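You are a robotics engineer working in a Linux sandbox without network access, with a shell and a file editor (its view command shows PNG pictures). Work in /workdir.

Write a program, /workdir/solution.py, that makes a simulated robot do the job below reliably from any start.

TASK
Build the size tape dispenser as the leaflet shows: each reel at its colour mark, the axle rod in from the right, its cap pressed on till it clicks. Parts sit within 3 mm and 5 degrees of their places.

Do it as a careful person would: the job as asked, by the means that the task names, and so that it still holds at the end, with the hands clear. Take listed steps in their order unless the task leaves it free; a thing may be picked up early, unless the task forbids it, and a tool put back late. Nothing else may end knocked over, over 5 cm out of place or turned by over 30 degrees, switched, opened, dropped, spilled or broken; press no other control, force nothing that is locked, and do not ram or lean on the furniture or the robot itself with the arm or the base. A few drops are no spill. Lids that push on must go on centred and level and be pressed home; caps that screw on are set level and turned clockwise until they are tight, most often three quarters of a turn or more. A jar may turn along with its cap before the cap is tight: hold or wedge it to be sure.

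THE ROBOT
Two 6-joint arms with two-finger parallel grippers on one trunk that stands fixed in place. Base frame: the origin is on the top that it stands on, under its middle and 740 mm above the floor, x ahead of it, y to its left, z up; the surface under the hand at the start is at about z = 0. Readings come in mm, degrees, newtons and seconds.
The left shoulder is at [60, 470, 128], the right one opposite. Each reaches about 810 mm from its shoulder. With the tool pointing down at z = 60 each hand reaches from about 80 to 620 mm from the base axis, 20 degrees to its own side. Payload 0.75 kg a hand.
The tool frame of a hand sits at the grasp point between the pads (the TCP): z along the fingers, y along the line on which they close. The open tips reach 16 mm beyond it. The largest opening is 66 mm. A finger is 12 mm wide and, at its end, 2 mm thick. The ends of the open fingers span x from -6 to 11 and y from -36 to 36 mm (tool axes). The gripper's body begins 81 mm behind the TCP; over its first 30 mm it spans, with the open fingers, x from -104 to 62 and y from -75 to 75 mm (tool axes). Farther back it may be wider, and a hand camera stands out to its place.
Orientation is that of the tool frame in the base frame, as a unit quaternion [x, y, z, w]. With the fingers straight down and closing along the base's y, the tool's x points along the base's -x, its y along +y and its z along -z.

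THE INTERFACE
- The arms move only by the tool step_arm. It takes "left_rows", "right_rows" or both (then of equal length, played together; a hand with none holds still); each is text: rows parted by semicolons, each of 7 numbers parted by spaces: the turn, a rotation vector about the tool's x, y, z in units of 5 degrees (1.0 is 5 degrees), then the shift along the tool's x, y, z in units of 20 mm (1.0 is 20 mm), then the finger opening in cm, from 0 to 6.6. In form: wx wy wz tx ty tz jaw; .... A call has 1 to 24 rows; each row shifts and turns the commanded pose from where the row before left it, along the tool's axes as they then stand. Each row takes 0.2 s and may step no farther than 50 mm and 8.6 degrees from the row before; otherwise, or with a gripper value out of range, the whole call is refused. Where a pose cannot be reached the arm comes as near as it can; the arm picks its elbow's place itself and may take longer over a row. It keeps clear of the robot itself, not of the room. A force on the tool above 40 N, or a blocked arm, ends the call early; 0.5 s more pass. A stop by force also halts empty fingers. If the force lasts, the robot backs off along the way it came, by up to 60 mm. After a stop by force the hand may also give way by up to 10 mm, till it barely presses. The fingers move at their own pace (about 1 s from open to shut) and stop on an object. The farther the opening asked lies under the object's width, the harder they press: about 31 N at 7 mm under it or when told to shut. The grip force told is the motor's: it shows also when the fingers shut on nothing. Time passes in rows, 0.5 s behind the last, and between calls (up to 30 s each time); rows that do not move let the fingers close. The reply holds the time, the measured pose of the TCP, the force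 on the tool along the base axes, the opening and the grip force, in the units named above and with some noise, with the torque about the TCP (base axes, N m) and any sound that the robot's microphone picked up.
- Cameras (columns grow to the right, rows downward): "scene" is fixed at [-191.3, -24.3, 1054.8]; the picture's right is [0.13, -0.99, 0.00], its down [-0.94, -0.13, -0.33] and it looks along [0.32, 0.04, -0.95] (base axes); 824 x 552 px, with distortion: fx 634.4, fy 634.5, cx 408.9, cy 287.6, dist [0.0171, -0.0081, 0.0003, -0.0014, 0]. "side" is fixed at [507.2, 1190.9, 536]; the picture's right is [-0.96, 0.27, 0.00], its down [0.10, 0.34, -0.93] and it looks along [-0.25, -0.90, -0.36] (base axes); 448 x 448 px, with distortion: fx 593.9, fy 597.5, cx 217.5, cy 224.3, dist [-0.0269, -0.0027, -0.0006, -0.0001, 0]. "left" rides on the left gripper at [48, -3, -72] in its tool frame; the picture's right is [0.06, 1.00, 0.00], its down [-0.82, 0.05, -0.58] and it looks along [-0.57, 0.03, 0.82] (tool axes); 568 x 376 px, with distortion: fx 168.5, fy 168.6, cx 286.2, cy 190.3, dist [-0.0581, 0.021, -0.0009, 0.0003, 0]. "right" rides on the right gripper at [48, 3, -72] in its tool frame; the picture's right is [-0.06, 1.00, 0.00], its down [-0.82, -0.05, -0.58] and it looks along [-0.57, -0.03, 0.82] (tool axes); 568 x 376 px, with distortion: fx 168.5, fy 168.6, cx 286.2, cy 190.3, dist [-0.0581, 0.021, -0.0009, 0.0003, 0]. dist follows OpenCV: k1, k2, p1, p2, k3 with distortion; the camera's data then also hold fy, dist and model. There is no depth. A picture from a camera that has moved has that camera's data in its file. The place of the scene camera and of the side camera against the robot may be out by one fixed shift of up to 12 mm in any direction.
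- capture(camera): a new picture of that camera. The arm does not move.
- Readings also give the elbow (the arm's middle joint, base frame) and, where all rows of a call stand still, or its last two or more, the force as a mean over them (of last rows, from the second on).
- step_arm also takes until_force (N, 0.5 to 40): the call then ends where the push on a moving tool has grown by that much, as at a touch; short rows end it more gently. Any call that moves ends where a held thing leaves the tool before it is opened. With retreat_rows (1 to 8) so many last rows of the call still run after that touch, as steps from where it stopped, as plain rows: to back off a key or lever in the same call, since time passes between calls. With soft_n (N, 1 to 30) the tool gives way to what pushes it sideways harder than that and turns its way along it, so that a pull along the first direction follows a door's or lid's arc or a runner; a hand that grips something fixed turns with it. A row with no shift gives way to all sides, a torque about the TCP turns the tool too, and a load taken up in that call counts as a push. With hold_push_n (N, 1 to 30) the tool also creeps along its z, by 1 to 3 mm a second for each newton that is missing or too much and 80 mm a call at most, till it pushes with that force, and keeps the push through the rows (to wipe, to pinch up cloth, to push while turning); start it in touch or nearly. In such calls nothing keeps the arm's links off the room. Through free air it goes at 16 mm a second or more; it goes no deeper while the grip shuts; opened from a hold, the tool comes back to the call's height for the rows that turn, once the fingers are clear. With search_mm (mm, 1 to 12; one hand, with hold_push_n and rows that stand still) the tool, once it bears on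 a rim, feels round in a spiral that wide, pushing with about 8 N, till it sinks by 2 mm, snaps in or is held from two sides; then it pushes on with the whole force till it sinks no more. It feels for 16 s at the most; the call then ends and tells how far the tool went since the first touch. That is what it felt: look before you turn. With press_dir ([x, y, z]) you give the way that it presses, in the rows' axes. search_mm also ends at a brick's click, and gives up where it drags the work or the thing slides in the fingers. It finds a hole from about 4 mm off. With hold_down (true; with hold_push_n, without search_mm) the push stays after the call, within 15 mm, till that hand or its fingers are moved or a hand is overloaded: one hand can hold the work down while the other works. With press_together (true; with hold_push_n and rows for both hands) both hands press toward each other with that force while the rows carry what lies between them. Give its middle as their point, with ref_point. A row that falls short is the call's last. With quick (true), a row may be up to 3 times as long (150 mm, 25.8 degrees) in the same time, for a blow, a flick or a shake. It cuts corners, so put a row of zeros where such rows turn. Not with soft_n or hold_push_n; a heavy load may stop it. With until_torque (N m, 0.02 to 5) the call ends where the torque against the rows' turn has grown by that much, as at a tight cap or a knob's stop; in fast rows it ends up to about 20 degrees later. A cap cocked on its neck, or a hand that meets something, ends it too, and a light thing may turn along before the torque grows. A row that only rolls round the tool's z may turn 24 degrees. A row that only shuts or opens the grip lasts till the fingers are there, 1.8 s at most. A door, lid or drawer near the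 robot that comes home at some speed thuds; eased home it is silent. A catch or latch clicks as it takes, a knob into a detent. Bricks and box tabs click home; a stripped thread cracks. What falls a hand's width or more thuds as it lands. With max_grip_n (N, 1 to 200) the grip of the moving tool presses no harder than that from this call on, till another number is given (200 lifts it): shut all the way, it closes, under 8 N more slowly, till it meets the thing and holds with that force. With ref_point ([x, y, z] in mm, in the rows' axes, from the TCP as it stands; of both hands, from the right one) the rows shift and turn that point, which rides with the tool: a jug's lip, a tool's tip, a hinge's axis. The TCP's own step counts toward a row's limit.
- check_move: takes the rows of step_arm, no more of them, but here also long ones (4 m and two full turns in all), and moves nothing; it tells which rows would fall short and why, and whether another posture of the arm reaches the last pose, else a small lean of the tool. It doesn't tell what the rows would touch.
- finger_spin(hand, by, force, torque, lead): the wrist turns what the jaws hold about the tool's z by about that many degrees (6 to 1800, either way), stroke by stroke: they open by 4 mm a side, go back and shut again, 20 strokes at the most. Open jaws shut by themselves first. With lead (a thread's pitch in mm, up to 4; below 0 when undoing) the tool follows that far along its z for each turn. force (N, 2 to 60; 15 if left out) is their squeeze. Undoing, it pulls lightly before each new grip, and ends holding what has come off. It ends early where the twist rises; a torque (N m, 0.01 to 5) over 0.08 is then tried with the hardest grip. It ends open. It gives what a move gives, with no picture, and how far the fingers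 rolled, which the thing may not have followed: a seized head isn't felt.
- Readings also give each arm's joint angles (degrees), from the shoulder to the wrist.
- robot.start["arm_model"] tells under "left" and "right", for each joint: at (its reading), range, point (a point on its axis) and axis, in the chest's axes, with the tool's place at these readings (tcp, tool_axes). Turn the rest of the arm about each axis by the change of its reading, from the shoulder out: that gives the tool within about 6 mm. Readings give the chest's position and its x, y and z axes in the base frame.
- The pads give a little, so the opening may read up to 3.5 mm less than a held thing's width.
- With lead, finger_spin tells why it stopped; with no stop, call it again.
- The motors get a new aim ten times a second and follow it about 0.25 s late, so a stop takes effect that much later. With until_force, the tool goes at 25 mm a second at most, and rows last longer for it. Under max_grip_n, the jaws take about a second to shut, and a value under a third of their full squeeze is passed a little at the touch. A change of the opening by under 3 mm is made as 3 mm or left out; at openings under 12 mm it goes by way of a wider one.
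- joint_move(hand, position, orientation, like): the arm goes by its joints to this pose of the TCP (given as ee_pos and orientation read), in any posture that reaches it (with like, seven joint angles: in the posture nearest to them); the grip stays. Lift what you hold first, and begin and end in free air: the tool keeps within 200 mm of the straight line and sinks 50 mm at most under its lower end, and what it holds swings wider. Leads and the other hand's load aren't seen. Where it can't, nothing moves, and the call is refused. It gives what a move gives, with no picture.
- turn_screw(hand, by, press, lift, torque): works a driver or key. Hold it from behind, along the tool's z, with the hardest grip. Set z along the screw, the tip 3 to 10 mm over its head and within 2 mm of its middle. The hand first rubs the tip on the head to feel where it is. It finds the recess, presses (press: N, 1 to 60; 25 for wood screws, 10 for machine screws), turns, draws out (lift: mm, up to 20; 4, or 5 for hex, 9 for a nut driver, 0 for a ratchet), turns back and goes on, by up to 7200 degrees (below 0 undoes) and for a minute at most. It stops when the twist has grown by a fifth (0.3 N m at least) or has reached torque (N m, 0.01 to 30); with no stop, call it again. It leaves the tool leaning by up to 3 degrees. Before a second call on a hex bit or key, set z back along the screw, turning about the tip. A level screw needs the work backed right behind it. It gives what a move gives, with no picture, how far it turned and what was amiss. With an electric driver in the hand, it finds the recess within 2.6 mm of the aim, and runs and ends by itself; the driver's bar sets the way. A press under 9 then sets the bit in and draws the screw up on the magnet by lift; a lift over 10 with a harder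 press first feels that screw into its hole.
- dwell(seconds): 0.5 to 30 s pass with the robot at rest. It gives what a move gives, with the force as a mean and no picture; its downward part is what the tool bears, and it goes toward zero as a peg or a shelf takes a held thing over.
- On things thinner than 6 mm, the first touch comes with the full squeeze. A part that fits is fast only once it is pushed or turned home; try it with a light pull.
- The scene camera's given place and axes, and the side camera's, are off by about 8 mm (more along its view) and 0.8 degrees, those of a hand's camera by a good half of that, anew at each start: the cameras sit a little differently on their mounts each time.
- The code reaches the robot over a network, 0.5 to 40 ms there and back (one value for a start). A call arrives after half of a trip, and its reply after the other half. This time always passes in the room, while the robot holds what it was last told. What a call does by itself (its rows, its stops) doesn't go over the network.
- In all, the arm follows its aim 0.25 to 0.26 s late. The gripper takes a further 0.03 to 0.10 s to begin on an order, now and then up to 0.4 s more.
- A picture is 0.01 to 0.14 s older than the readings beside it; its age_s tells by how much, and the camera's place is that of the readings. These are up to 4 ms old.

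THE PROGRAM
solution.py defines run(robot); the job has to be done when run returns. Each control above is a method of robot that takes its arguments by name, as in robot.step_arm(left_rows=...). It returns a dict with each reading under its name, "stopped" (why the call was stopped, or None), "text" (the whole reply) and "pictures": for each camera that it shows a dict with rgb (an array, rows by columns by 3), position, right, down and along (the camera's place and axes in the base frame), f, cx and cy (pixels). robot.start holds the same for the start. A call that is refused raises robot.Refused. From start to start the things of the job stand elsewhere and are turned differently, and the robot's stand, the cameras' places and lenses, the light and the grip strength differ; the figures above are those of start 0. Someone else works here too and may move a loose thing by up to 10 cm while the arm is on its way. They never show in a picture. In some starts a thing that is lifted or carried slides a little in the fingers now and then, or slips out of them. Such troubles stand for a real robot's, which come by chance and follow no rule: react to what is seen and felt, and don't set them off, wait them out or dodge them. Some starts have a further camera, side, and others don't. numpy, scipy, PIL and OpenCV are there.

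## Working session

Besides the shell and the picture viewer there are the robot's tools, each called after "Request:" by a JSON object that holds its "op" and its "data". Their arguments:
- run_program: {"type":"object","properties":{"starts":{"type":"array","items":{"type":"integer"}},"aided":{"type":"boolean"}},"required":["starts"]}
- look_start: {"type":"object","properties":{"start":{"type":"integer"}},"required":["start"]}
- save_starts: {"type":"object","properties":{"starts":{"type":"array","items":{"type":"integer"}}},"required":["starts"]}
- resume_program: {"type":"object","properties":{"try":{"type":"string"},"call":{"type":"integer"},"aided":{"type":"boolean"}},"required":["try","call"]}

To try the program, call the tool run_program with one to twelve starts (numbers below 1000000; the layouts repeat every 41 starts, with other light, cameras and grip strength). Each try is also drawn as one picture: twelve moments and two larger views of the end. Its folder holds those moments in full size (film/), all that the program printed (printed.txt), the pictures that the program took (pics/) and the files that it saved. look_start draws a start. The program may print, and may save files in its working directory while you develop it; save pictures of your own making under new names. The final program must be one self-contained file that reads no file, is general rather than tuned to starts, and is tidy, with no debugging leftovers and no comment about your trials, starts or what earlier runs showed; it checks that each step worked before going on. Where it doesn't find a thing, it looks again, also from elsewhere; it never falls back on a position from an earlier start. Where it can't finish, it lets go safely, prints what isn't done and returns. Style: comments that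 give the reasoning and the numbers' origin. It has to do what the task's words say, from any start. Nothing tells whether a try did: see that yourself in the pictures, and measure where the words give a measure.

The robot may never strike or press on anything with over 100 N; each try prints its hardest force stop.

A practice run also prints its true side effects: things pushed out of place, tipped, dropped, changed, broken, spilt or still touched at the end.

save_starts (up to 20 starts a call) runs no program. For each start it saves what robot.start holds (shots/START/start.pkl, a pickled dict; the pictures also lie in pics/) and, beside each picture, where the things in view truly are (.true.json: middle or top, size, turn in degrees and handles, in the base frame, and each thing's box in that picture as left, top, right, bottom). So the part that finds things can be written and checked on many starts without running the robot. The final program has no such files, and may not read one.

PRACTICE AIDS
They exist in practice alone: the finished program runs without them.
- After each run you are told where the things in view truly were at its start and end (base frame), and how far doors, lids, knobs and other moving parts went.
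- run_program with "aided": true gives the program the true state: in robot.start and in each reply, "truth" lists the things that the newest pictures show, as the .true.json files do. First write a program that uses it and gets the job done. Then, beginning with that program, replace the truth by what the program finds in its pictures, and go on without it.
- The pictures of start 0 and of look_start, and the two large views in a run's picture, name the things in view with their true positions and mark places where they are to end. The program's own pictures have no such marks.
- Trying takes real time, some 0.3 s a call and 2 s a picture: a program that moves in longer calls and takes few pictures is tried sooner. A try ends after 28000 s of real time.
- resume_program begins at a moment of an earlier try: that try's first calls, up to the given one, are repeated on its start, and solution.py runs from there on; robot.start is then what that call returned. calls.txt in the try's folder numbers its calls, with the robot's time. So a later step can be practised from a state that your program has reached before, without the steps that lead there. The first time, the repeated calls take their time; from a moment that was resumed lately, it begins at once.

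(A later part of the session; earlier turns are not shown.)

```bash
cd /workdir && cat src/60_setup* src/70_bench*
```

```text
# ---------------------------------------------------------------------------
# Calibration: both hands look at the base from several sides.
# ---------------------------------------------------------------------------

# For the left hand: turn about the upright, pitch, sideways lean, distance and opening.
CALIBRATION_VIEWS = ((0, 0, -10, 210, OPEN), (0, 15, -25, 150, 40), (30, -20, 0, 160, OPEN),
                     (-45, 0, 0, 140, 52), (-90, -30, 0, 150, OPEN), (-120, 10, 0, 150, 40),
                     (-80, 20, 0, 140, OPEN), (0, -15, -20, 140, OPEN))


def solve_errors(arms, views, base):
    """The arms' errors and the base's pose that explain the views best, and the worst miss in mm."""
    usual = np.tile([1.5, 0.6, 0.6, 3.0, 1.2, 2.0, 3.0, 3.0, 3.0], 2)

    def misses(x):
        return [pose_step(inv(level_pose(*x[18:]) @ camera @ inv(arm.mount))
                          @ arm.pose_at(q, x[9 * arms.index(arm):][:9])) for arm, q, camera, _ in views]

    def residuals(x):
        return np.concatenate([trust @ miss for (_, _, _, trust), miss in zip(views, misses(x))] + [x[:18] / usual])

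    x = np.r_[arms[0].errors, arms[1].errors, base[0, 3], base[1, 3], yaw_of(base)]
    x = least_squares(residuals, x, loss='soft_l1', f_scale=2.0).x
    arms[0].errors, arms[1].errors = x[:9], x[9:18]
    return level_pose(*x[18:]), norm(np.array(misses(x))[:, :3], axis=1).max()


def calibrate(arms, base):
    """Finds the cameras' mounts and the arms' errors. Gives the base's pose, or None if the
    views do not agree, as when the base has been moved meanwhile."""
    views, failures = [], 0
    for arm in arms:
        pictures = []
        for yaw, pitch, lean, distance, jaw in CALIBRATION_VIEWS:
            facing = turn('x', lean * arm.sign) @ turn('z', yaw * arm.sign) @ turn('y', pitch) @ DOWN
            T = arm.view_of(apply(base, (0, 20 * arm.sign, 20)), facing, distance)
            arm.jaw = jaw
            # 112 mm clears the dividers in their holder even while the arm is still uncertain.
            arm.swing(arm.raised(T, 112 if abs(T[1, 3] - base[1, 3]) > 75 else 85), 112)
            pic = arm.picture()
            pictures.append(pic)
            if len(pictures) in (1, 3, len(CALIBRATION_VIEWS)):
                for old in pictures:
                    old.blind[:] = False
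                arm.mount = find_mount(pictures, step_pose(MOUNTS[arm.side]))
                arm.place(pic)
            known = sum(view[0] is arm for view in views)
            doubt = np.array([6, 6, 6, 3, 3, 3.0]) / (1 + min(known, 2))
            body = Body(BASE, base)
            if known == 0:
                for _, seen in spot(pic, BASE, base, 21, 130, range(-20, 21, 4), 3.0, 1):
                    pic.move(base @ inv(seen))
            pic.sigma = doubt
            search(pic, [body])
            fit([pic], [body], (4, 3, 2, 1.5))
            trace('calib', pic, [body])
            if body.seen > 150 and body.match > 0.55:
                noise = pic.covariance + np.diag([0.3, 0.3, 0.3, 0.12, 0.12, 0.12]) ** 2
                views.append((arm, pic.q, inv(base) @ pic.T, np.linalg.cholesky(inv(noise)).T))
                base, worst = solve_errors(arms, views, base)
                failures += 2 * (worst > 4)
            else:
                failures += 1
            if failures > 2:
                return None
        arm.swing(arm.rest, 150)
        note('calibrated', arm.side, len(views), worst, arm.errors, arm.mount[:3, 3], base[:2, 3], yaw_of(base))
    return base


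# ---------------------------------------------------------------------------
# The bench: where the parts are, how to see them and how to move among them
# ---------------------------------------------------------------------------

class Part:
    """A thing on the bench. It lies loose, or rides on another part or in a hand."""

    def __init__(self, name, shape, T=np.eye(4), on=None, width=0.0):
        self.name, self.shape, self.on, self.local = name, shape, on, T
        self.width, self.seated = width, False

    @property
    def T(self):
        return self.local if self.on is None else self.on.T @ self.local

    def put(self, T, on=None):
        self.on, self.local = on, T if on is None else inv(on.T) @ T


# How far a pose may be off before a look (mm and degrees, along and about its own axes).
ON_TABLE = (3, 3, 1.5, 0.5, 0.5, 2)
LOOSE = (4, 4, 4, 7, 0, 7)
IN_HAND = (0.4, 3, 3, 5, 0, 1)
IN_BAY = (0.5, 1, 0.5, 0.5, 0, 0.5)
IN_NOTCHES = (0.4, 3, 0.4, 0.2, 0, 0.2)
PLAY = {DIVIDER: (0.7, 0.3, 0.3, 1.5, 0.2, 0.3), ROD: IN_NOTCHES, ROLLER: IN_NOTCHES}
# The mast's foot and pole, and an arm's pedestal.
MAST = Shape().round(48, (0, 700), 'black', spacing=None)
PEDESTAL = Shape().round(112, (0, 25), 'black', spacing=None).round(75, (0, 170), 'black', spacing=None)


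class Bench:
    def __init__(self, robot):
        self.robot = robot
        self.left, self.right = self.arms = [Arm(robot, 'left'), Arm(robot, 'right')]
        self.base, self.holder, self.board = Part('base', BASE), Part('holder', HOLDER), Part('board', BOARD)
        self.dividers = [Part('divider', DIVIDER, shift(0, y, 45), self.holder, 6) for y in SLOTS[::-1]]
        self.reels = {colour: Part(colour + ' reel', REELS[colour], width=55) for colour in COLOURS}
        self.rod, self.cap = Part('rod', ROD, width=8), Part('cap', CAP, width=22)
        self.rollers = [Part('roller', ROLLER, width=8) for _ in range(2)]
        self.parts = [self.base, self.holder, self.board, *self.dividers, *self.reels.values(),
                      self.rod, self.cap, *self.rollers]
        self.fixtures = [Part('mast', MAST, LYING)]
        self.fixtures += [Part('pedestal', PEDESTAL, shift(*arm.shoulder[:2]) @ LYING) for arm in self.arms]
        self.scene_error = np.eye(4)

    def load(self, arm):
        return next((part for part in self.parts if part.on is arm), None)

    def other(self, arm):
        return self.arms[arm is self.left]

    # ----- seeing -----

    def scene(self):
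        pic = Picture(self.robot.capture(camera='scene')['pictures']['scene'])
        pic.move(self.scene_error)
        return pic

    def outline(self, part):
        """What to look for when a part is lost: its shape, the height of most of it, its likely turns."""
        if part is self.holder:
            slots = [d.local[1, 3] for d in self.dividers if d.on is part]
            return make_rack(slots), 45, range(-30, 31, 5)
        if part is self.base:
            return BASE, 21, range(-45, 46, 4)
        if part is self.board:
            return BOARD, 8, range(-15, 16, 3)
        return part.shape, part.T[2, 3] + 10, (0,)

    def spot(self, pic, part, radius, cell, least):
        shape, level, yaws = self.outline(part)
        found = spot(pic, shape, part.T, level, radius, yaws, cell, 1)
        note('spot', part.name, [(round(s, 2), T[:2, 3], round(yaw_of(T))) for s, T in found])
        if found and found[0][0] > least:
            part.put(found[0][1])
            if part is self.cap or part in self.reels.values():
                part.put(self.resting(part, *part.T[:2, 3]))
            return True
        return False

    def resting(self, part, x, y):
        """A reel or the cap on end, on the table or on the board, if only with its edge."""
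        outside = BOARD.distance(apply(inv(self.board.T), [(x, y, 4)]), 100)[0]
        under = 8 if outside < part.width / 2 + 4 else 0
        return shift(x, y, under + part.shape.points[:, 1].max()) @ LYING

    def survey(self):
        """Calibrates the arms at the base, then finds everything else with the scene camera."""
        for _ in range(4):
            for arm in self.arms:
                arm.line(arm.raised(arm.T, 150))
                arm.swing(arm.rest, 150)
            self.base.put(shift(300, 0))
            if self.spot(self.scene(), self.base, 280, 4, 0.25):
                base = calibrate(self.arms, self.base.T)
                if base is not None:
                    break
        else:
            raise Trouble('the base was not found')
        pic = self.scene()
        if self.spot(pic, self.base, 60, 3, 0.25):
            self.scene_error = shift(*(base - self.base.T)[:2, 3])
            pic.move(self.scene_error)
        self.base.put(base)
        self.holder.put(shift(300, 290))
        self.spot(pic, self.holder, 200, 3, 0.15)
        self.board.put(shift(320, -300))
        self.spot(pic, self.board, 150, 4, 0.15)
        for part in [*self.reels.values(), self.cap]:
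            part.put(shift(330, -230, 16) @ LYING)
            self.spot(pic, part, 380, 2.5, 0.25)
        for part, x, y in ((self.rollers[0], 0, -39), (self.rollers[1], 0, -77), (self.rod, -43, -115)):
            part.put(self.board.T @ shift(x, y, 26) @ turn('z', -90), self.board)
        score, T = find_leaflet(pic)
        note('leaflet', score, T[:2, 3])
        self.fixtures.append(Part('leaflet', LEAFLET, T))

    def measure(self, pic, doubts, far=False):
        """Fits the parts named in doubts, with what sits in them; the others only hide things.
        With far, the first of them may lie too far off for the fit and is searched for first."""
        bodies = {}
        for part in self.parts:
            rides = part.on in doubts
            if part in doubts or rides or norm(part.T[:2, 3] - pic.T[:2, 3]) < 260:
                sigma = doubts.get(part, PLAY.get(part.shape, IN_BAY) if rides else (0,) * 6)
                bodies[part] = Body(part.shape, part.T, sigma, bodies.get(part.on), part in doubts or rides)
        if far:
            main = bodies[next(iter(doubts))]
            search(pic, [main] + [body for body in bodies.values() if body is not main])
        fit([pic], list(bodies.values()), (7, 5, 3, 2, 1.5))
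        trace('+'.join(part.name for part in doubts), pic, list(bodies.values()))
        return bodies

    # ----- moving -----

    def crowding(self, arm, T, gap, ignore=(), load=None):
        """0 for a hand that is well clear of everything, more when it is near, infinite when too near.
        The fingers' ends may come within 2.5 mm; the rest, whose place is less sure, within 7."""
        points = hand_points(gap)
        margins = np.where(points[:, 2] > -25, 2.5, 7.0)
        if load is not None:
            points = np.r_[points, apply(load.local, load.shape.points[::9])]
            margins = np.r_[margins, np.full(len(points) - len(margins), -2.0)]
        points = apply(T, points)
        spare = [(points[:, 2] - margins).min()]
        for part in self.parts + self.fixtures:
            if part not in ignore and part.on is not arm:
                spare.append((part.shape.distance(apply(inv(part.T), points), 30) - margins).min())
        spare = np.array(spare)
        return np.inf if spare.min() < 0 else (np.maximum(1 - spare / 16, 0) ** 2).sum()

    def strain(self, arm, T):
        """0 for a pose that the arm takes easily, more near its limits, infinite beyond them."""
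        room = min(arm.room(T), arm.room(shift(z=30) @ T) + 6)
        return np.inf if room < 0 else max(1 - room / 20, 0) ** 2

    def headroom(self, arm, T):
        """The TCP's height at which the hand and its load pass over the dividers (83 mm)."""
        points, load = hand_points(arm.gap), self.load(arm)
        if load is not None:
            points = np.r_[points, apply(load.local, load.shape.points)]
        return 102 - (points @ T[2, :3]).min()

    def travel(self, arm, T):
        """To T over the top of everything: up, across and down. A short way is taken straight."""
        step = pose_step(inv(arm.T) @ T)
        if norm(step[:3]) < 25 and norm(step[3:]) < 12:
            return arm.line(T)
        height = max(self.headroom(arm, arm.T), self.headroom(arm, T))
        if arm.T[2, 3] < height - 8:
            arm.line(arm.raised(arm.T, height))
        above, load = arm.raised(T, height), self.load(arm)
        path = arm.way(arm.q, above, height)
        if any(np.isinf(self.crowding(arm, arm.pose_at(q), arm.gap, load=load)) for q in path[1:-1:2]):
            via = between(arm.T, above, 0.5)
            via[:3, 3] = 290, 290 * arm.sign, height + 40
            path = arm.way(arm.q, via if arm.room(via) > 0 else pose(via[:3, 3]) @ DOWN, height)
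            path += arm.way(path[-1], above, height)
        arm.follow(path)
        if T[2, 3] < height:
            arm.line(T)

    def park(self, arm):
        if norm((arm.T - arm.rest)[:3, 3]) > 30:
            self.travel(arm, arm.rest)

    def approach(self, arm, T):
        """Up to a pose where the hand should meet nothing; 14 N is more than the joints' friction shows."""
        arm.line(between(arm.T, T, min(1, 6 / max(norm((T - arm.T)[:3, 3]), 1))))
        arm.line(T, 12, until_force=14)

    # ----- picking up and setting down -----

    def take(self, arm, part, width):
        """Closes the fingers, which stand open about the part, and checks that they hold it."""
        arm.grip(0)
        note('took', part.name, arm.gap)
        if not width - 5 < arm.gap < width + 3:
            arm.grip(width + 14)
            raise Trouble('the %s was not between the fingers' % part.name)
        # The pads have centred the part and squared it. A round part's x is now counted
        # along the closing line, so that its z points toward the hand.
        local, k = inv(arm.T) @ part.T, 1
        if part.shape is not DIVIDER:
            across = np.cross(local[:3, 1], (0, 1, 0))
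            local, k = spun(local, across * -np.sign(across[2] + 1e-9)), 0
        squaring = step_pose(np.r_[0, 0, 0, np.degrees(np.cross(local[:3, k], (0, np.sign(local[1, k]), 0)))])
        part.on, part.local, part.seated = arm, pose(local[:3, 3] * [1, 0, 1], (squaring @ local)[:3, :3]), False

    def check_hold(self, arm, part, doubt=IN_HAND):
        """Measures how the part lies in the hand."""
        body = self.measure(arm.picture(), {part: doubt})[part]
        note('hold', pose_step(inv(part.T) @ body.T), body.spread)
        if body.match > 0.45:
            part.put(body.T, arm)

    def sight(self, arm, part):
        """A close look at a loose part, which may have been moved by up to 100 mm."""
        pic = arm.picture()
        if self.spot(pic, part, 125, 2, 0.2):
            bodies = self.measure(pic, {part: LOOSE, self.board: ON_TABLE})
            body, board = bodies[part], bodies[self.board]
            if board.match > 0.55 and board.match * board.seen > 60:
                self.board.put(flattened(board.T))
            if body.match > 0.45:
                note('sight', part.name, body.T[:3, 3], body.T[:3, 1], body.spread)
                return part.put(body.T)
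        raise Trouble('the %s is not where it was' % part.name)

    def effort(self, arm, poses, gap, ignore=(), load=None):
        """The cost of taking these poses one after another: strain, crowding and twist of the wrist."""
        cost = sum(self.strain(arm, T) for T in poses)
        if cost < np.inf:
            q = np.array([arm.joints_for(T) for T in poses])
            if np.abs(np.diff(q, axis=0)).max(initial=0) > 80:
                return np.inf
            cost += 0.15 * norm(q[0, [3, 5]] / 120) ** 2
            cost += sum(self.crowding(arm, T, gap, ignore, load) for T in poses)
        return cost

    def choose(self, arm, part, grasps, at=None):
        """Of the grasps (tool poses in the part's axes, each with a cost) the best and its whole cost."""
        if at is None:
            # Where the arm reads high, the part and the table under it both seem to lie low.
            at = shift(z=max(self.resting(part, *part.T[:2, 3])[2, 3] - part.T[2, 3], 0)) @ part.T
        best = None, np.inf
        for G, cost in grasps:
            if cost < best[1]:
                cost += self.effort(arm, [at @ G], min(part.width + 22, OPEN), [part])
                best = (G, cost) if cost < best[1] else best
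        return best

    def fetch(self, arm, part, grasps):
        """Looks at a loose part from above the best grasp, picks it up and measures how it is held."""
        G = None
        for _ in range(5):
            if G is None or np.isinf(self.choose(arm, part, [(G, 0)])[1]):
                G = self.choose(arm, part, grasps)[0]
            if G is None:
                raise Trouble('there is no room to grasp the %s' % part.name)
            arm.jaw, before = OPEN, part.T @ G
            self.travel(arm, arm.within_reach(shift(z=50) @ before))
            self.sight(arm, part)
            T = part.T @ G
            if norm((T - before)[:3, 3]) < 15 and self.choose(arm, part, [(G, 0)])[1] < np.inf:
                break
        else:
            raise Trouble('the %s does not stay in view' % part.name)
        arm.jaw = min(part.width + 22, OPEN)
        arm.line(arm.within_reach(shift(z=42) @ T))
        self.approach(arm, shift(z=3) @ T)
        arm.settle(T, 1.0)
        self.take(arm, part, part.width)
        arm.line(arm.within_reach(shift(z=35) @ arm.T), 10)
        self.check_hold(arm, part)

    def lower(self, arm, part, P):
        """Lowers the held part till it rests at P, then takes the push off it."""
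        T = P @ inv(part.local)
        self.approach(arm, shift(z=7) @ T)
        arm.settle(shift(z=4) @ T, 1.0, [part.local[:3, 3]])
        arm.line(shift(z=-2) @ T, 3, touching=True)
        note('lowered', pose_step(inv(P) @ part.T), arm.force)
        arm.line(arm.T, touching=True)

    def set_down(self, arm, part, P):
        """Sets the held part on the table at P and opens the fingers."""
        self.travel(arm, arm.within_reach(shift(z=30) @ P @ inv(part.local)))
        self.check_hold(arm, part)
        self.lower(arm, part, P)
        arm.grip(part.width + 22)
        part.put(pose(np.r_[part.T[:2, 3], P[2, 3]], P[:3, :3]))

    def free_place(self, part, near, poses, cost_of):
        """The best pose for the part on the bare table, of those that poses(x, y) offers.
        The grid keeps between the mast and the leaflet and inside the arms' pedestals."""
        grid = np.array([(x, y, 10.0) for x in range(110, 421, 25) for y in range(-450, 451, 25)])
        for other in self.parts + self.fixtures:
            if other is not part:
                grid = grid[other.shape.distance(apply(inv(other.T), grid), 60) > 48]
        found = []
        for x, y, _ in sorted(grid, key=lambda p: norm(p[:2] - near)):
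            cost, P = cost_of(poses(x, y))
            if cost < np.inf:
                found.append((cost + norm(np.subtract((x, y), near)) / 400, P))
            if len(found) == 6:
                break
        if not found:
            raise Trouble('there is no free place for the %s' % part.name)
        return min(found, key=lambda entry: entry[0])[1]
```

```bash
cd /workdir && cat src/80_job*
```

```text
# ---------------------------------------------------------------------------
# The job
# ---------------------------------------------------------------------------

def end_grasps(tilts, past, preferred=0):
    """For a round part that stands on end: from all sides, tilted from its axis. With a tilt
    below 0 the camera is on the low side. The fingertips reach this far past its middle."""
    return [(inv(LYING) @ turn('z', yaw) @ turn('y', tilt) @ DOWN @ shift(-3, 0, past - 16), ((tilt - preferred) / 60) ** 2)
            for tilt in tilts for yaw in range(0, 360, 20)]


def side_grasp(y, side, tilt, past, x=3.0):
    """For a round part that lies level: from above, y along it, the camera toward -side * y."""
    return shift(y=y) @ turn('z', 90 * side) @ turn('y', tilt) @ DOWN @ shift(-x, 0, past - 16)


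REEL_GRASP = side_grasp(0, 1, 0, 2.5, 0.5)
IN_SLOT = (2, 0.5, 0.4, 1.5, 0.3, 0.5)
BAR_IN_HAND = (0.3, 2, 1, 2, 0, 0.7)
FINGERTIPS = (-3, 0, 16)     # the corner that leads when the shut fingers push


class Job(Bench):
    def see(self, arm, carrier, doubts=None):
        """A close look at the base or the holder. If it is not where it was, it is sought in the picture."""
        pic = arm.picture()
        for attempt in range(3):
            carrier.put(flattened(carrier.T))
            doubt = np.multiply(ON_TABLE, 2.5 if attempt else 1)
            bodies = self.measure(pic, {carrier: doubt, **(doubts or {})}, attempt > 0)
            own = [b for part, b in bodies.items() if b.used and (part is carrier or part.on is carrier)]
            if sum(b.match * b.seen for b in own) > max(0.5 * sum(b.seen for b in own), 40):
                carrier.put(bodies[carrier].T)
                return bodies
            if attempt == 1 and not self.spot(pic, carrier, 120, 3, 0.2):
                break
        raise Trouble('the %s is not where it was' % carrier.name)

    def draw(self, arm, part, G, doubt):
        """Takes a part out of its slot or its notches and lifts it clear of them."""
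        carrier = part.on
        arm.jaw = 26
        for _ in range(4):
            hover = shift(z=38) @ part.T @ G
            self.travel(arm, arm.within_reach(hover))
            body = self.see(arm, carrier, {part: doubt})[part]
            part.put(body.T, carrier)
            if norm((shift(z=38) @ part.T @ G - hover)[:3, 3]) < 8:
                break
        if body.match < 0.35:
            raise Trouble('no %s is seen there' % part.name)
        T = part.T @ G
        self.approach(arm, shift(z=3) @ T)
        arm.settle(T, 0.7)
        self.take(arm, part, part.width)
        start = arm.T
        arm.line(shift(z=8) @ start, 3, touching=True)
        arm.line(arm.within_reach(shift(z=22) @ start), 6)

    # ----- dividers -----

    def divider_grasp(self, arm, places):
        """How to hold a divider so that the arm reaches it at all these places, or None.

        The hand leans toward the robot, in the divider's plane: the arm reaches
        farther so, and the camera sees the near edge down to the slot.
        """
        grasps = [(shift(z=29) @ turn('y', -lean) @ DOWN @ shift(x=-2), ((lean - 18) / 35) ** 2)
                  for lean in (0, 9, 18, 27, 36)]
        costs = [cost + sum(self.strain(arm, T @ G) for T in places) for G, cost in grasps]
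        return grasps[int(np.argmin(costs))][0] if min(costs) < np.inf else None

    def slot(self, y):
        return self.base.T @ shift(AXLE_X, y, AXLE_Z)

    def insert_divider(self, arm, part, y):
        """Lowers the held divider into a slot, whose mouth lies 12 mm above its floor."""
        def goal(height, aside=0.0):
            return self.slot(y) @ shift(0, aside, height) @ inv(part.local)

        def height():
            return apply(inv(self.slot(y)), part.T[:3, 3])[2]

        self.travel(arm, arm.within_reach(goal(30)))
        for aside in (0, 0, 0, 1, -1, 0, 1, -1, 1.8, -1.8):
            for _ in range(4):
                body = self.see(arm, self.base, {part: (2, 0.3, 1.5, 0.4, 1.5, 0.4)})[part]
                if body.match > 0.4:
                    part.put(body.T, arm)
                feet = apply(part.local, [(-50, 0, -40), (50, 0, -40)])
                off = arm.miss(goal(20), feet, UP)
                note('off', off, pose_step(inv(self.slot(y)) @ part.T))
                if off < 2.5:
                    break
                arm.settle(goal(20), 1.5, feet)
            arm.line(goal(17.5, aside))
            miss = arm.settle(goal(15, aside), 0.9, feet)
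            arm.line(goal(9.5, aside), 3, touching=True)
            first = pose_step(inv(self.slot(y)) @ part.T)
            arm.press(goal(height(), aside), -4 * UP, feet.mean(0))
            note('miss', miss, first, pose_step(inv(self.slot(y)) @ part.T))
            if height() < 8.5:
                break
            arm.line(goal(20))
        else:
            raise Trouble('the divider does not enter its slot')
        arm.press(goal(0), -5 * UP, feet.mean(0))
        note('down', pose_step(inv(self.slot(y)) @ part.T), arm.force)
        arm.line(arm.T, touching=True)
        arm.grip(24)
        part.put(self.slot(y), self.base)
        arm.line(arm.within_reach(shift(z=38) @ arm.T), 12)
        body = self.see(arm, self.base, {part: (2, 0.5, 3, 2, 2, 0.5)})[part]
        off = pose_step(inv(self.slot(y)) @ body.T)
        note('seated', off, body.spread)
        part.seated = True

    def seat_divider(self, part, y):
        """The dividers lie on the left. Those for slots beyond the left arm's reach are
        stood in a nearer slot, and the right arm takes them on from there."""
        free = [s for s in SLOTS if not any(d.on is self.base and abs(d.local[1, 3] - s) < 5 for d in self.dividers)]
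        for first in sorted(free, key=lambda s: abs(s - y)):
            G = self.divider_grasp(self.left, [part.T, self.slot(first)])
            H = self.divider_grasp(self.right, [self.slot(first), self.slot(y)])
            if G is not None and (first == y or H is not None):
                break
        else:
            raise Trouble('no arm reaches that slot')
        self.draw(self.left, part, G, IN_SLOT)
        self.insert_divider(self.left, part, first)
        if first != y:
            self.park(self.left)
            self.draw(self.right, part, H, IN_SLOT)
            self.insert_divider(self.right, part, y)
            self.park(self.right)

    # ----- reels -----

    def fetch_slanted(self, arm, part):
        """Takes a part that stands on end with the hand slanted by 46 degrees, so that a quarter
        turn lays its axis level. If there is no room for that, it is first carried to a free place."""
        height = part.shape.points[:, 1].max()
        slanted, anyhow = end_grasps([-46], height - 7, -46), end_grasps([0, -15, 15, -30, 30, -46], height - 6.5)
        if self.choose(arm, part, slanted)[1] > 2.0:
            helper = min(self.arms, key=lambda a: self.choose(a, part, anyhow)[1])
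            self.park(self.other(helper))
            self.fetch(helper, part, anyhow)
            up = np.sign(part.T[2, 1])

            def cost_of(poses):
                costs = [self.effort(helper, [P @ inv(part.local)], OPEN) for P in poses]
                P = poses[int(np.argmin(costs))]
                return min(costs) + (self.choose(arm, part, slanted, pose(P[:3, 3]) @ LYING)[1] if min(costs) < np.inf else 0), P

            P = self.free_place(part, (170, 70) if arm is not helper else (190, 260 * arm.sign),
                                lambda x, y: [shift(x, y, height) @ turn('z', yaw) @ turn('x', 90 * up)
                                              for yaw in range(0, 360, 30)], cost_of)
            self.set_down(helper, part, P)
            part.put(pose(part.T[:3, 3]) @ LYING)
            helper.line(helper.within_reach(shift(z=40) @ helper.T), 12)
        self.park(self.other(arm))
        self.fetch(arm, part, slanted)

    def bay(self, colour):
        return self.base.T @ shift(AXLE_X, BAYS[colour], 49)

    def upright_hold(self, arm, colour):
        """The best way to stand a reel in its bay: the cost, and the reel's pose there. The fingers
        pass before and behind the reel; the hand may lean a little toward the robot for more reach."""
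        options = [self.bay(colour) @ turn('y', -lean) @ turn('z', yaw) for lean in (0, 8, 16) for yaw in (0, 180)]
        costs = [self.effort(arm, [shift(z=25) @ P @ REEL_GRASP], OPEN, self.parts) + (1 - P[2, 2]) * 15 for P in options]
        return min(costs), options[int(np.argmin(costs))]

    def stand_reel(self, arm, part):
        """Stands the held reel on the table and, with the open fingers keeping it from
        rolling off, swings the hand upright about it and takes it again."""
        G = REEL_GRASP
        # A reel is the same from both ends, so its y may be counted either way.
        if part.local[0, 1] * inv(G)[0, 1] < 0:
            part.local = part.local @ turn('z', 180)

        def cost_of(poses):
            costs = [self.effort(arm, [P @ inv(part.local), P @ G], OPEN) for P in poses]
            return min(costs), poses[int(np.argmin(costs))]

        P = self.free_place(part, (200, 230 * arm.sign),
                            lambda x, y: [level_pose(x, y, yaw) @ shift(z=28) for yaw in range(0, 360, 30)], cost_of)
        self.set_down(arm, part, P)
        arm.line(shift(z=2) @ part.T @ G, 14, about=inv(G)[:3, 3])
        body = self.measure(arm.picture(), {part: (4, 2, 1.5, 1, 0, 3)})[part]
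        note('stood', pose_step(inv(part.T) @ body.T))
        if body.match < 0.45:
            raise Trouble('the %s did not stand' % part.name)
        part.put(body.T)
        arm.settle(part.T @ G, 0.9, [inv(G)[:3, 3]])
        self.take(arm, part, part.width)
        arm.line(shift(z=25) @ arm.T, 10)

    def seat_reel(self, colour):
        part = self.reels[colour]
        arm = min(self.arms, key=lambda a: self.upright_hold(a, colour)[0] + 0.3 * (a is self.left))
        self.fetch_slanted(arm, part)
        self.stand_reel(arm, part)

        def goal(height):
            return shift(z=height) @ self.upright_hold(arm, colour)[1] @ inv(part.local)

        # At 70 mm the reel is just above the dividers; at 35 it hangs between them, still clear of the ribs.
        self.travel(arm, arm.within_reach(goal(72)))
        for height in (68, 25):
            body = self.see(arm, self.base, {part: IN_HAND})[part]
            note('hold', pose_step(inv(part.T) @ body.T), 'at', pose_step(inv(self.bay(colour)) @ body.T))
            if body.match > 0.45:
                part.put(body.T, arm)
            if height > 50:
                arm.settle(arm.within_reach(goal(height)), 1.5, [part.local[:3, 3]])
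                self.approach(arm, goal(25))
        self.lower(arm, part, self.upright_hold(arm, colour)[1])
        arm.grip(OPEN)
        part.put(self.bay(colour), self.base)
        arm.line(arm.within_reach(shift(z=45) @ arm.T), 10)
        body = self.see(arm, self.base, {part: (2, 3, 3, 3, 0, 3)})[part]
        note('seated', pose_step(inv(self.bay(colour)) @ body.T), body.spread)
        part.seated = True

    # ----- the rod and its cap -----

    def axle(self, depth):
        """The rod's pose with its tip this far past the right divider's outer face."""
        return self.base.T @ shift(AXLE_X, depth - FACE - TIP, AXLE_Z - 0.3)

    def watch(self):
        """The left hand looks down on the base's left end, where the rod is to come out."""
        self.left.jaw = OPEN
        self.travel(self.left, self.base.T @ shift(AXLE_X, FACE + 45, 85) @ side_grasp(0, 1, 25, 0))
        self.see(self.left, self.base)

    def start_rod(self):
        """Threads the rod through three dividers: with less, its weight would lever one of them up."""
        arm, part = self.right, self.rod
        grasps = [side_grasp(0, 1, tilt, 5.5) for tilt in (-12, -24, 0)]
        G = min(grasps, key=lambda G: self.effort(arm, [part.T @ G], 26, [part])
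                + sum(self.strain(arm, self.axle(depth) @ G) for depth in (-8, 120)))
        self.park(arm)
        self.watch()
        self.draw(arm, part, G, IN_NOTCHES)

        def goal(depth, off=(0, 0)):
            # An offset that finds the first hole makes up for a tilt in the fingers, which counts less farther in.
            x, z = np.multiply(off, 1 - max(depth, 0) / TIP)
            return self.axle(depth) @ shift(x, 0, z) @ inv(part.local)

        def push(depth, off):
            """Pushes on to a depth. If the base gives way instead, the left hand's camera shows it."""
            arm.line(goal(depth, off), 6, touching=True)
            before = self.base.T
            self.see(self.left, self.base)
            reached = apply(inv(self.axle(0)), part.T[:3, 3])
            note('pushed', depth, pose_step(inv(self.axle(0)) @ part.T), 'base', pose_step(inv(before) @ self.base.T), arm.force)
            return reached[1]

        self.travel(arm, goal(-14))
        for off in ((0, 0), (0, 3), (0, -3), (2.5, 0), (-2.5, 0), (0, 5.5)):
            self.see(self.left, self.base)
            self.check_hold(arm, part, BAR_IN_HAND)
            arm.settle(goal(-6, off), 0.9, [apply(part.local, (0, TIP, 0))], self.base.T[:3, 1])
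            if push(10, off) > 4:
                break
            arm.line(goal(-14))
        else:
            raise Trouble('the rod does not find the first hole')
        for hole, depth in ((42, 56), (84, 98), (105, 120)):
            for _ in range(3):
                if push(depth, off) > hole + 5:
                    break
                arm.line(goal(hole - 10), 6, touching=True)
            else:
                raise Trouble('the rod is blocked %d mm in' % hole)
        arm.line(arm.T, touching=True)
        arm.grip(34)
        part.put(self.axle(apply(inv(self.axle(0)), part.T[:3, 3])[1]), self.base)
        arm.line(arm.within_reach(shift(z=32) @ arm.T), 12)

    def depth_of_rod(self):
        return apply(inv(self.axle(0)), self.rod.T[:3, 3])[1]

    def behind_knob(self, depth):
        """The right hand with its shut fingertips on the middle of the knob, the rod being that far in."""
        return self.axle(depth) @ side_grasp(KNOB - 17.9, 1, -38, 0, FINGERTIPS[0])

    def home_rod(self):
        """Pushes the knob on with the shut fingertips, which leaves the rod free to find the last holes."""
        arm, part, full = self.right, self.rod, TIP - KNOB
        arm.jaw = 0
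        self.travel(arm, shift(z=12) @ self.behind_knob(self.depth_of_rod() - 16))
        body = self.see(arm, self.base, {part: IN_NOTCHES})[part]
        note('rod', pose_step(inv(part.T) @ body.T))
        part.put(body.T, self.base)
        arm.settle(self.behind_knob(self.depth_of_rod() - 5), 1.5, [FINGERTIPS])
        for depth in (140, 165, full - 6, full + 1):
            arm.line(self.behind_knob(depth), 6, touching=True)
            before = self.base.T
            self.see(self.left, self.base)
            reached = apply(inv(self.axle(0)) @ arm.T, FINGERTIPS)[1] - KNOB + 17.9
            part.put(self.axle(min(reached, full)), self.base)
            note('pushed', depth, reached, 'base', pose_step(inv(before) @ self.base.T), arm.force)
            if reached < min(depth, full) - 6:
                raise Trouble('the rod is blocked %d mm in' % reached)
        body = self.see(arm, self.base, {part: IN_NOTCHES})[part]
        note('rod', pose_step(inv(self.axle(full)) @ body.T))
        part.seated = True
        arm.line(self.behind_knob(full - 12), 8)

    def press_together(self, force, goals, points):
        """Both hands go to their goals while a push toward each other, along the rod, builds up or fades."""
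        rows = {}
        for arm, T, point in zip(self.arms, goals, points):
            aims = arm.pressing(T, -arm.sign * force * self.base.T[:3, 1], point, 4)
            rows[arm.side + '_rows'], arm.aim = arm.rows(aims), aims[-1]
        reply = self.robot.step_arm(**rows)
        for arm in self.arms:
            arm.read(reply)
            if reply['stopped']:
                arm.aim, arm.bent = arm.q.copy(), np.zeros(6)
        if reply['stopped']:
            raise Stopped('the hands were stopped: %s' % reply['stopped'])

    def squeeze(self, left):
        """Presses the cap and the knob together, harder and harder, till the cap snaps on.

        It snaps only if it is centred on the pin within a millimetre or two, so what the
        hands drift off the rod's line under the load is made good at every step.
        """
        along, starts = self.base.T[:3, 1], (left, self.right.T)
        points, trims = (self.cap.local[:3, 3], FINGERTIPS), np.zeros((2, 3))
        for force in (4, 7, 10, 13, 16, 20, 24):
            moved = np.array([apply(arm.T, p) - apply(T, p) for arm, T, p in zip(self.arms, starts, points)])
            due = np.outer([(moved[0] - moved[1]) @ along, 0], along)
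            trims += 0.5 * (due - moved)
            self.press_together(force, [shift(*d) @ T for d, T in zip(due + trims, starts)], points)
            note('squeeze', force, self.left.force, self.right.force, moved.ravel())
            if self.snapped() or norm(moved - due, axis=1).max() > 6:
                break
        self.press_together(0, [arm.T for arm in self.arms], points)

    def snapped(self):
        return any('snap' in sound or 'click' in sound for sound in self.left.heard + self.right.heard)

    def press_cap(self):
        arm, part, full = self.left, self.cap, TIP - KNOB
        if part.on is not arm:
            self.fetch_slanted(arm, part)
            checkpoint(self, 'capheld')

        def seat(gap, off=(0, 0)):
            return self.base.T @ shift(AXLE_X + off[0], FACE + 10 + gap, AXLE_Z - 0.5 + off[1])

        def goal(gap, off=(0, 0)):
            return seat(gap, off) @ inv(part.local)

        def gap():
            body = self.see(arm, self.base, {part: (0.4, 2, 2, 3, 0, 1)})[part]
            if body.match > 0.45:
                part.put(body.T, arm)
            note('cap', pose_step(inv(seat(0)) @ part.T), 'hold', pose_step(part.local)[:3])
            return apply(inv(seat(0)), part.T[:3, 3])[1]

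        self.travel(arm, goal(26))
        self.right.jaw = 0
        self.travel(self.right, shift(z=12) @ self.behind_knob(full - 16))
        self.left.heard.clear()
        self.right.heard.clear()
        # The pin stands out by 14 mm, so a cap that gets nearer than that has it inside.
        for off in ((0, 0), (0, 0), (0, 0), (0, 1.5), (0, -1.5), (1.5, 0), (-1.5, 0), (0, 0), (0, 3), (0, -3)):
            self.right.line(self.behind_knob(full - 10))
            self.see(self.right, self.base)
            self.right.settle(self.behind_knob(full - 6), 1.0, [FINGERTIPS])
            self.right.line(self.behind_knob(full), 3, touching=True)
            gap()
            arm.settle(goal(17.5, off), 0.7, [part.local[:3, 3]], self.base.T[:3, 1])
            arm.line(goal(8, off), 3, touching=True)
            left = gap()
            if left < 11.5:
                self.squeeze(goal(left, np.multiply(off, 0.5)))
            if self.snapped():
                break
            arm.line(goal(22), 5)
        else:
            raise Trouble('the cap does not snap on')
        arm.grip(44)
        part.put(seat(2), self.base)
        self.right.line(self.behind_knob(full - 15), 8)
        arm.line(arm.T @ shift(z=-30), 10)
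        body = self.see(arm, self.base, {part: (1, 3, 1, 2, 0, 2)})[part]
        note('seated', pose_step(inv(seat(0)) @ body.T))
        part.seated = True

    # ----- rollers -----

    def seat_roller(self, part, x):
        """Lays a roller in a row of notches, gripping it over one of the two middle bays."""
        arm = self.right
        self.park(self.left)

        def place(height):
            return self.base.T @ shift(x, 0, NOTCH_Z + height)

        options = []
        for y in (21, -21):
            for side in (1, -1):
                for tilt in (0, -15, -30, -42, 15, 30):
                    G = side_grasp(y, side, tilt, 4.5)
                    # The nearer collar should be in the picture, to show how far the roller has slid.
                    collar = apply(inv(G @ arm.mount), (0, -95 * side, 0))
                    cost = self.effort(arm, [place(16) @ G], 24, [part]) + (collar[1] < -collar[2]) + (tilt / 90) ** 2
                    options += [(cost + self.effort(arm, [part.T @ turn('z', flip) @ G], 26, [part]), flip, G)
                                for flip in (0, 180)]
        cost, flip, G = min(options, key=lambda option: option[0])
        note('roller', cost, flip, pose_step(G))
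        if np.isinf(cost):
            raise Trouble('there is no way to hold the roller')
        part.local = part.local @ turn('z', flip)
        self.draw(arm, part, G, IN_NOTCHES)

        def goal(height):
            return place(height) @ inv(part.local)

        self.travel(arm, arm.within_reach(goal(28)))
        for _ in range(8):
            for _ in range(3):
                body = self.see(arm, self.base, {part: BAR_IN_HAND})[part]
                note('hold', pose_step(inv(part.T) @ body.T))
                if body.match > 0.4:
                    part.put(body.T, arm)
                ends = apply(part.local, [(0, -FACE, 0), (0, FACE, 0)])
                if arm.miss(goal(22), ends, UP) < 2.5:
                    break
                arm.settle(goal(22), 1.5, ends)
            miss = arm.settle(goal(16.5), 1.0, ends)
            arm.line(goal(5), 3, touching=True)
            first = pose_step(inv(place(0)) @ part.T)
            arm.press(goal(2), -2.5 * UP, (0, 0, 12))
            note('miss', miss, first, pose_step(inv(place(0)) @ part.T))
            if apply(inv(place(0)), part.T[:3, 3])[2] < 5:
                break
            arm.line(goal(22))
        else:
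            raise Trouble('the roller does not enter the notches')
        arm.line(arm.T, touching=True)
        arm.grip(22)
        part.put(place(0), self.base)
        arm.line(arm.within_reach(shift(z=30) @ arm.T), 10)
        body = self.see(arm, self.base, {part: (1.5, 4, 3, 2, 0, 1)})[part]
        note('seated', pose_step(inv(place(0)) @ body.T), body.spread)
        part.seated = True
```

```bash
cd /workdir && cat dev/debug.py dev/run1.py dev/off.py dev/tv.py dev/moves.py dev/stats.py dev/core.py
```

```text
# ---- development only ----
import pickle, time, os
from PIL import Image
np.set_printoptions(precision=2, suppress=True, linewidth=220)
DEV = dict(n=0, calls=0, time=0, truth=None)
def note(*a):
    print('[%d %ds]' % (DEV['calls'], DEV['time']), *[('%.2f' % x if isinstance(x, (float, np.floating)) else x) for x in a], flush=True)
def trace(tag, pics, bodies, ground='table'):
    pics = pics if isinstance(pics, list) else [pics]
    DEV['n'] += 1
    os.makedirs('tr', exist_ok=True)
    names = {id(v): k for k, v in globals().items() if isinstance(v, Shape)}
    names.update({id(v): 'REELS["%s"]' % k for k, v in REELS.items()})
    def on(b): return None if b.on is None else ('p', pics.index(b.on)) if b.on in pics else ('b', bodies.index(b.on)) if b.on in bodies else None
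    pickle.dump(dict(tag=tag, ground=ground, pics=[{k: v for k, v in p.__dict__.items() if k not in ('features', '_tints', 'blind', 'rgb')} | dict(blind=np.packbits(p.blind), png=cv2.imencode('.png', p.rgb)[1]) for p in pics],
                     bodies=[dict(shape=names.get(id(b.shape)) or b.shape.__dict__, T=b.T, sigma=b.sigma, used=b.used, on=on(b), seen=b.seen, match=b.match) for b in bodies], truth=DEV['truth']), open('tr/%03d.pkl' % DEV['n'], 'wb'))
    note('  #%d' % DEV['n'], tag, ' '.join('%s%d/%d' % (names.get(id(b.shape), '?').replace('REELS["', '')[:3], b.seen, 100*b.match) for b in bodies if b.used and b.seen))
class Spy:
    def __init__(self, robot): self._r = robot; self.start = robot.start; self.Refused = robot.Refused
    def __getattr__(self, name):
        f = getattr(self._r, name)
        def call(**k):
            r = f(**k); DEV['calls'] += 1
            DEV['time'] = r.get('time', DEV['time'])
            if r.get('truth'): DEV['truth'] = r['truth']
            extra = {a: b for a, b in r.items() if not a.startswith(('left_', 'right_', 'chest', 'left joints', 'right joints')) and a not in ('text', 'time', 'truth', 'pictures', 'stops so far') and b}
            if extra: note('   reply', name, extra)
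            return r
        return call
def checkpoint(job, tag):
    r = job.robot
    job.robot = None
    for a in job.arms: a.robot = None; a.reply = {k: v for k, v in a.reply.items() if k not in ('pictures', 'truth')}
    names = {id(v): k for k, v in globals().items() if isinstance(v, Shape)}
    names.update({id(v): 'REELS["%s"]' % k for k, v in REELS.items()})
    import io
    class P(pickle.Pickler):
        def persistent_id(self, o):
            if isinstance(o, Shape) and id(o) in names: return names[id(o)]
            if isinstance(o, type) and o.__name__ in ('Job', 'Arm', 'Part', 'Shape'): return o.__name__
    f = io.BytesIO(); P(f, 2).dump(job)
    open('cp_%04d_%s.pkl' % (DEV['calls'], tag), 'wb').write(f.getvalue())
    job.robot = r
    for a in job.arms: a.robot = r
    note('checkpoint', tag)
def restore(robot, data):
    import io, base64
    class U(pickle.Unpickler):
        def persistent_load(self, name): return eval(name)
    job = U(io.BytesIO(base64.b64decode(data))).load()
    job.robot = robot
    for a in job.arms:
        a.robot = robot
        if not hasattr(a, 'heard'): a.heard = []
    if 'patch' in globals(): patch(job)
    return job
import sys
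class Quiet:
    """Notes go to a file, so the tool's reply stays short."""
    def __init__(self): self.f=open('log.txt','w')
    def write(self,s): self.f.write(s); self.f.flush()
    def flush(self): pass
def note(*a):
    if 'log' not in DEV: DEV['log']=Quiet()
    print('[%d %ds]' % (DEV['calls'], DEV['time']), *[('%.2f' % x if isinstance(x, (float, np.floating)) else x) for x in a], file=DEV['log'])
    if a[0] in ('TROUBLE',): print('[%d]' % DEV['calls'], *a)
def truths():
    return '; '.join('%s %s y%d t%d'%(e['name'].split()[-1],np.array(e['centre']).astype(int),e.get('yaw',0),e.get('tilt',0)) for e in DEV['truth'] or [] if e['name'].split()[-1] not in ('shorts','t-shirt','leaflet'))
def run(robot):
    robot=Spy(robot)
    if 'STATE' in globals(): job=restore(robot,STATE)
    else:
        job=Job(robot)
    try:
        if 'STATE' not in globals(): job.survey();checkpoint(job,'survey')
        for part,y in zip(job.dividers,SLOTS[::-1]):
            if not part.seated: job.seat_divider(part,y);checkpoint(job,'div')
        for c in COLOURS:
            if not job.reels[c].seated: job.seat_reel(c);checkpoint(job,c)
        if job.rod.on is job.board: job.start_rod();checkpoint(job,'rod1')
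        if not job.rod.seated: job.home_rod();checkpoint(job,'rod2')
        if not job.cap.seated: job.press_cap();checkpoint(job,'cap')
        for part,x in zip(job.rollers,NOTCHES):
            if not part.seated: job.seat_roller(part,x);checkpoint(job,'roller')
        for a in job.arms: job.park(a)
    except Trouble as e:
        note('TROUBLE',e); robot.dwell(seconds=3); robot.capture(camera='scene'); note(truths())
"""offline helpers: load a checkpoint"""
from core import *
import core,pickle,io,time
np.set_printoptions(precision=2, suppress=True, linewidth=220)
def note(*a): print(*a)
core.note=note; core.trace=lambda *a,**k:None
def loadcp(path):
    class U(pickle.Unpickler):
        def persistent_load(self, name): return eval(name,core.__dict__)
    return U(open(path,'rb')).load()
def why(job,arm,T,gap,ignore=()):
    points = hand_points(gap); margins = np.where(points[:, 2] > -25, 2.5, 7.0); points=apply(T,points)
    r={'table':(points[:,2]-margins).min()}
    for p in job.parts+job.fixtures:
        if p not in ignore and p.on is not arm: r[p.name]=min(r.get(p.name,999),(p.shape.distance(apply(inv(p.T),points),30)-margins).min())
    return {k:round(float(v),1) for k,v in r.items() if v<16}
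"""tv.py run n [n...] : overlay of traces"""
from core import *
import core
from common import mont,save,glob,pickle
def loadtr(run,n):
    d=pickle.load(open(glob.glob('/workdir/runs/%s*/tr/%03d.pkl'%(run,n))[0],'rb'))
    pics=[]
    for p in d['pics']:
        q=Picture.__new__(Picture);q.__dict__.update(p)
        q.rgb=cv2.imdecode(p['png'],1);q.blind=np.unpackbits(p['blind'])[:q.height*q.width].reshape(q.height,q.width)>0
        q.features=cv2.GaussianBlur(q.rgb.astype(np.float32)@OPPONENT.T,(0,0),0.6);q._tints=None;pics.append(q)
    bodies=[]
    for b in d['bodies']:
        if isinstance(b['shape'],str): s=eval(b['shape'],core.__dict__)
        else: s=Shape();s.__dict__.update(b['shape'])
        B=Body(s,b['T'],b['sigma'],None,b['used']);B.name=b['shape'] if isinstance(b['shape'],str) else '?';B.seen,B.match=b['seen'],b['match'];bodies.append(B)
    for b,B in zip(d['bodies'],bodies):
        if b['on']: B.on=(pics if b['on'][0]=='p' else bodies)[b['on'][1]]
    return pics,bodies,d
if __name__=='__main__':
    args=sys.argv[1:];raw='-r' in args;full='-f' in args;args=[a for a in args if a[0]!='-']
    ims=[];lab=[]
    for a in args:
        if not a.isdigit() or a is args[0]: run=a;continue
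        pics,bodies,d=loadtr(run,int(a))
        for p in pics:
            im=overlay(p,bodies,3,(0,0,p.width,p.height) if full else None)
            if raw: im=(255*(p.rgb/255.)**(1/1.3)).astype(np.uint8)
            f=min(900/im.shape[1],640/im.shape[0]);ims.append(cv2.resize(im,None,fx=f,fy=f,interpolation=cv2.INTER_AREA if f<1 else cv2.INTER_CUBIC));lab.append(a+' '+d['tag'])
    mont(ims,2 if len(ims)>1 else 1,'a.png',lab=lab)
"""moves.py run... : when the base (or a loose thing) truly moved between pictures"""
import sys,glob,pickle,re,numpy as np
for run in sys.argv[1:]:
  for d in sorted(glob.glob('/workdir/runs/%s*'%run)):
    last=None;out=[]
    for f in sorted(glob.glob(d+'/tr/*.pkl')):
        t=pickle.load(open(f,'rb'))
        b=[e for e in t['truth'] or [] if e['name'].endswith('base')]
        if not b: continue
        p=np.array([*b[0]['centre'][:2],b[0]['yaw']+90])
        if last is not None and np.abs(p-last).max()>2.5: out.append('#%d %s %s'%(int(f[-7:-4]),t['tag'],(p-last).astype(int)))
        last=p
    print(d[-12:],'; '.join(out))
import sys,glob,re,numpy as np,pickle
def vec(s): return [np.array(v.split(),float) for v in re.findall(r'\[([-\d\. e]+)\]',s)]
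for d in sorted(glob.glob('/workdir/runs/%s*'%sys.argv[1])):
    L=open(d+'/log.txt').read().split('\n');out=[];tag='';sp={};tries=[];n=0;seat=[]
    for l in L:
        if not l: continue
        c,b=l.split('] ',1);b=b.strip()
        if b.startswith('#'): tag=b.split()[0]+b.split()[1][:10]
        if b.startswith('hold'):
            v=vec(b)[0]
            if np.abs(v[:3]).max()>2.2 or np.abs(v[3:]).max()>3.5: out.append('%s %s'%(tag,v.round(1).tolist()))
        if b.startswith('spot') and 'array' in b:
            nm=b.split(' [')[0][5:];p=np.array(re.search(r'array\(\[([^\]]+)\]',b).group(1).split(','),float)
            if nm in sp and np.linalg.norm(sp[nm]-p)>20 and nm!='cap': out.append('%s moved %s'%(nm,(p-sp[nm]).round()))
            sp[nm]=p
        if b.startswith('miss') or b.startswith('cap ['): n+=1
        if b.startswith('checkpoint'):
            if n: tries.append(n)
            n=0
        if b.startswith('seated'):
            v=vec(b)[0];seat.append('%.1f'%np.linalg.norm(v[:3]))
    print(d.split('/')[-1],'tries',tries,'seat',' '.join(seat));print('    ','; '.join(out))
import glob,types,sys
src=''.join(open(f).read() for f in sorted(glob.glob('/workdir/src/[1-9]*.py')))
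open('/tmp/core_src.py','w').write(src)
exec(compile(src,'/tmp/core_src.py','exec'),globals())
def overlay(pic,bodies,sc=3,box=None,ground='table',gain=1.3):
    owner,points,across,step=visible_edges(pic,bodies,ground)
    uv=pic.project(points);off,w=nearest_edges(pic,uv,across,step,1.5)
    if box is None:
        lo=np.maximum(uv.min(0)-15,0).astype(int);hi=np.minimum(uv.max(0)+15,[pic.width,pic.height]).astype(int)
    else: lo=np.array(box[:2]);hi=np.array(box[2:])
    im=cv2.resize(pic.rgb[lo[1]:hi[1],lo[0]:hi[0]],None,fx=sc,fy=sc,interpolation=cv2.INTER_CUBIC)
    im=np.ascontiguousarray((255*(im/255.)**(1/gain)).astype(np.uint8))
    for p,o,k in zip((uv-lo+.5)*sc-.5,off,w):
        c=(0,255,0) if k>.3 and abs(o)<.9 else (255,0,255)
        cv2.circle(im,(int(p[0]*16),int(p[1]*16)),16,c,-1,cv2.LINE_AA,4)
    return im
```

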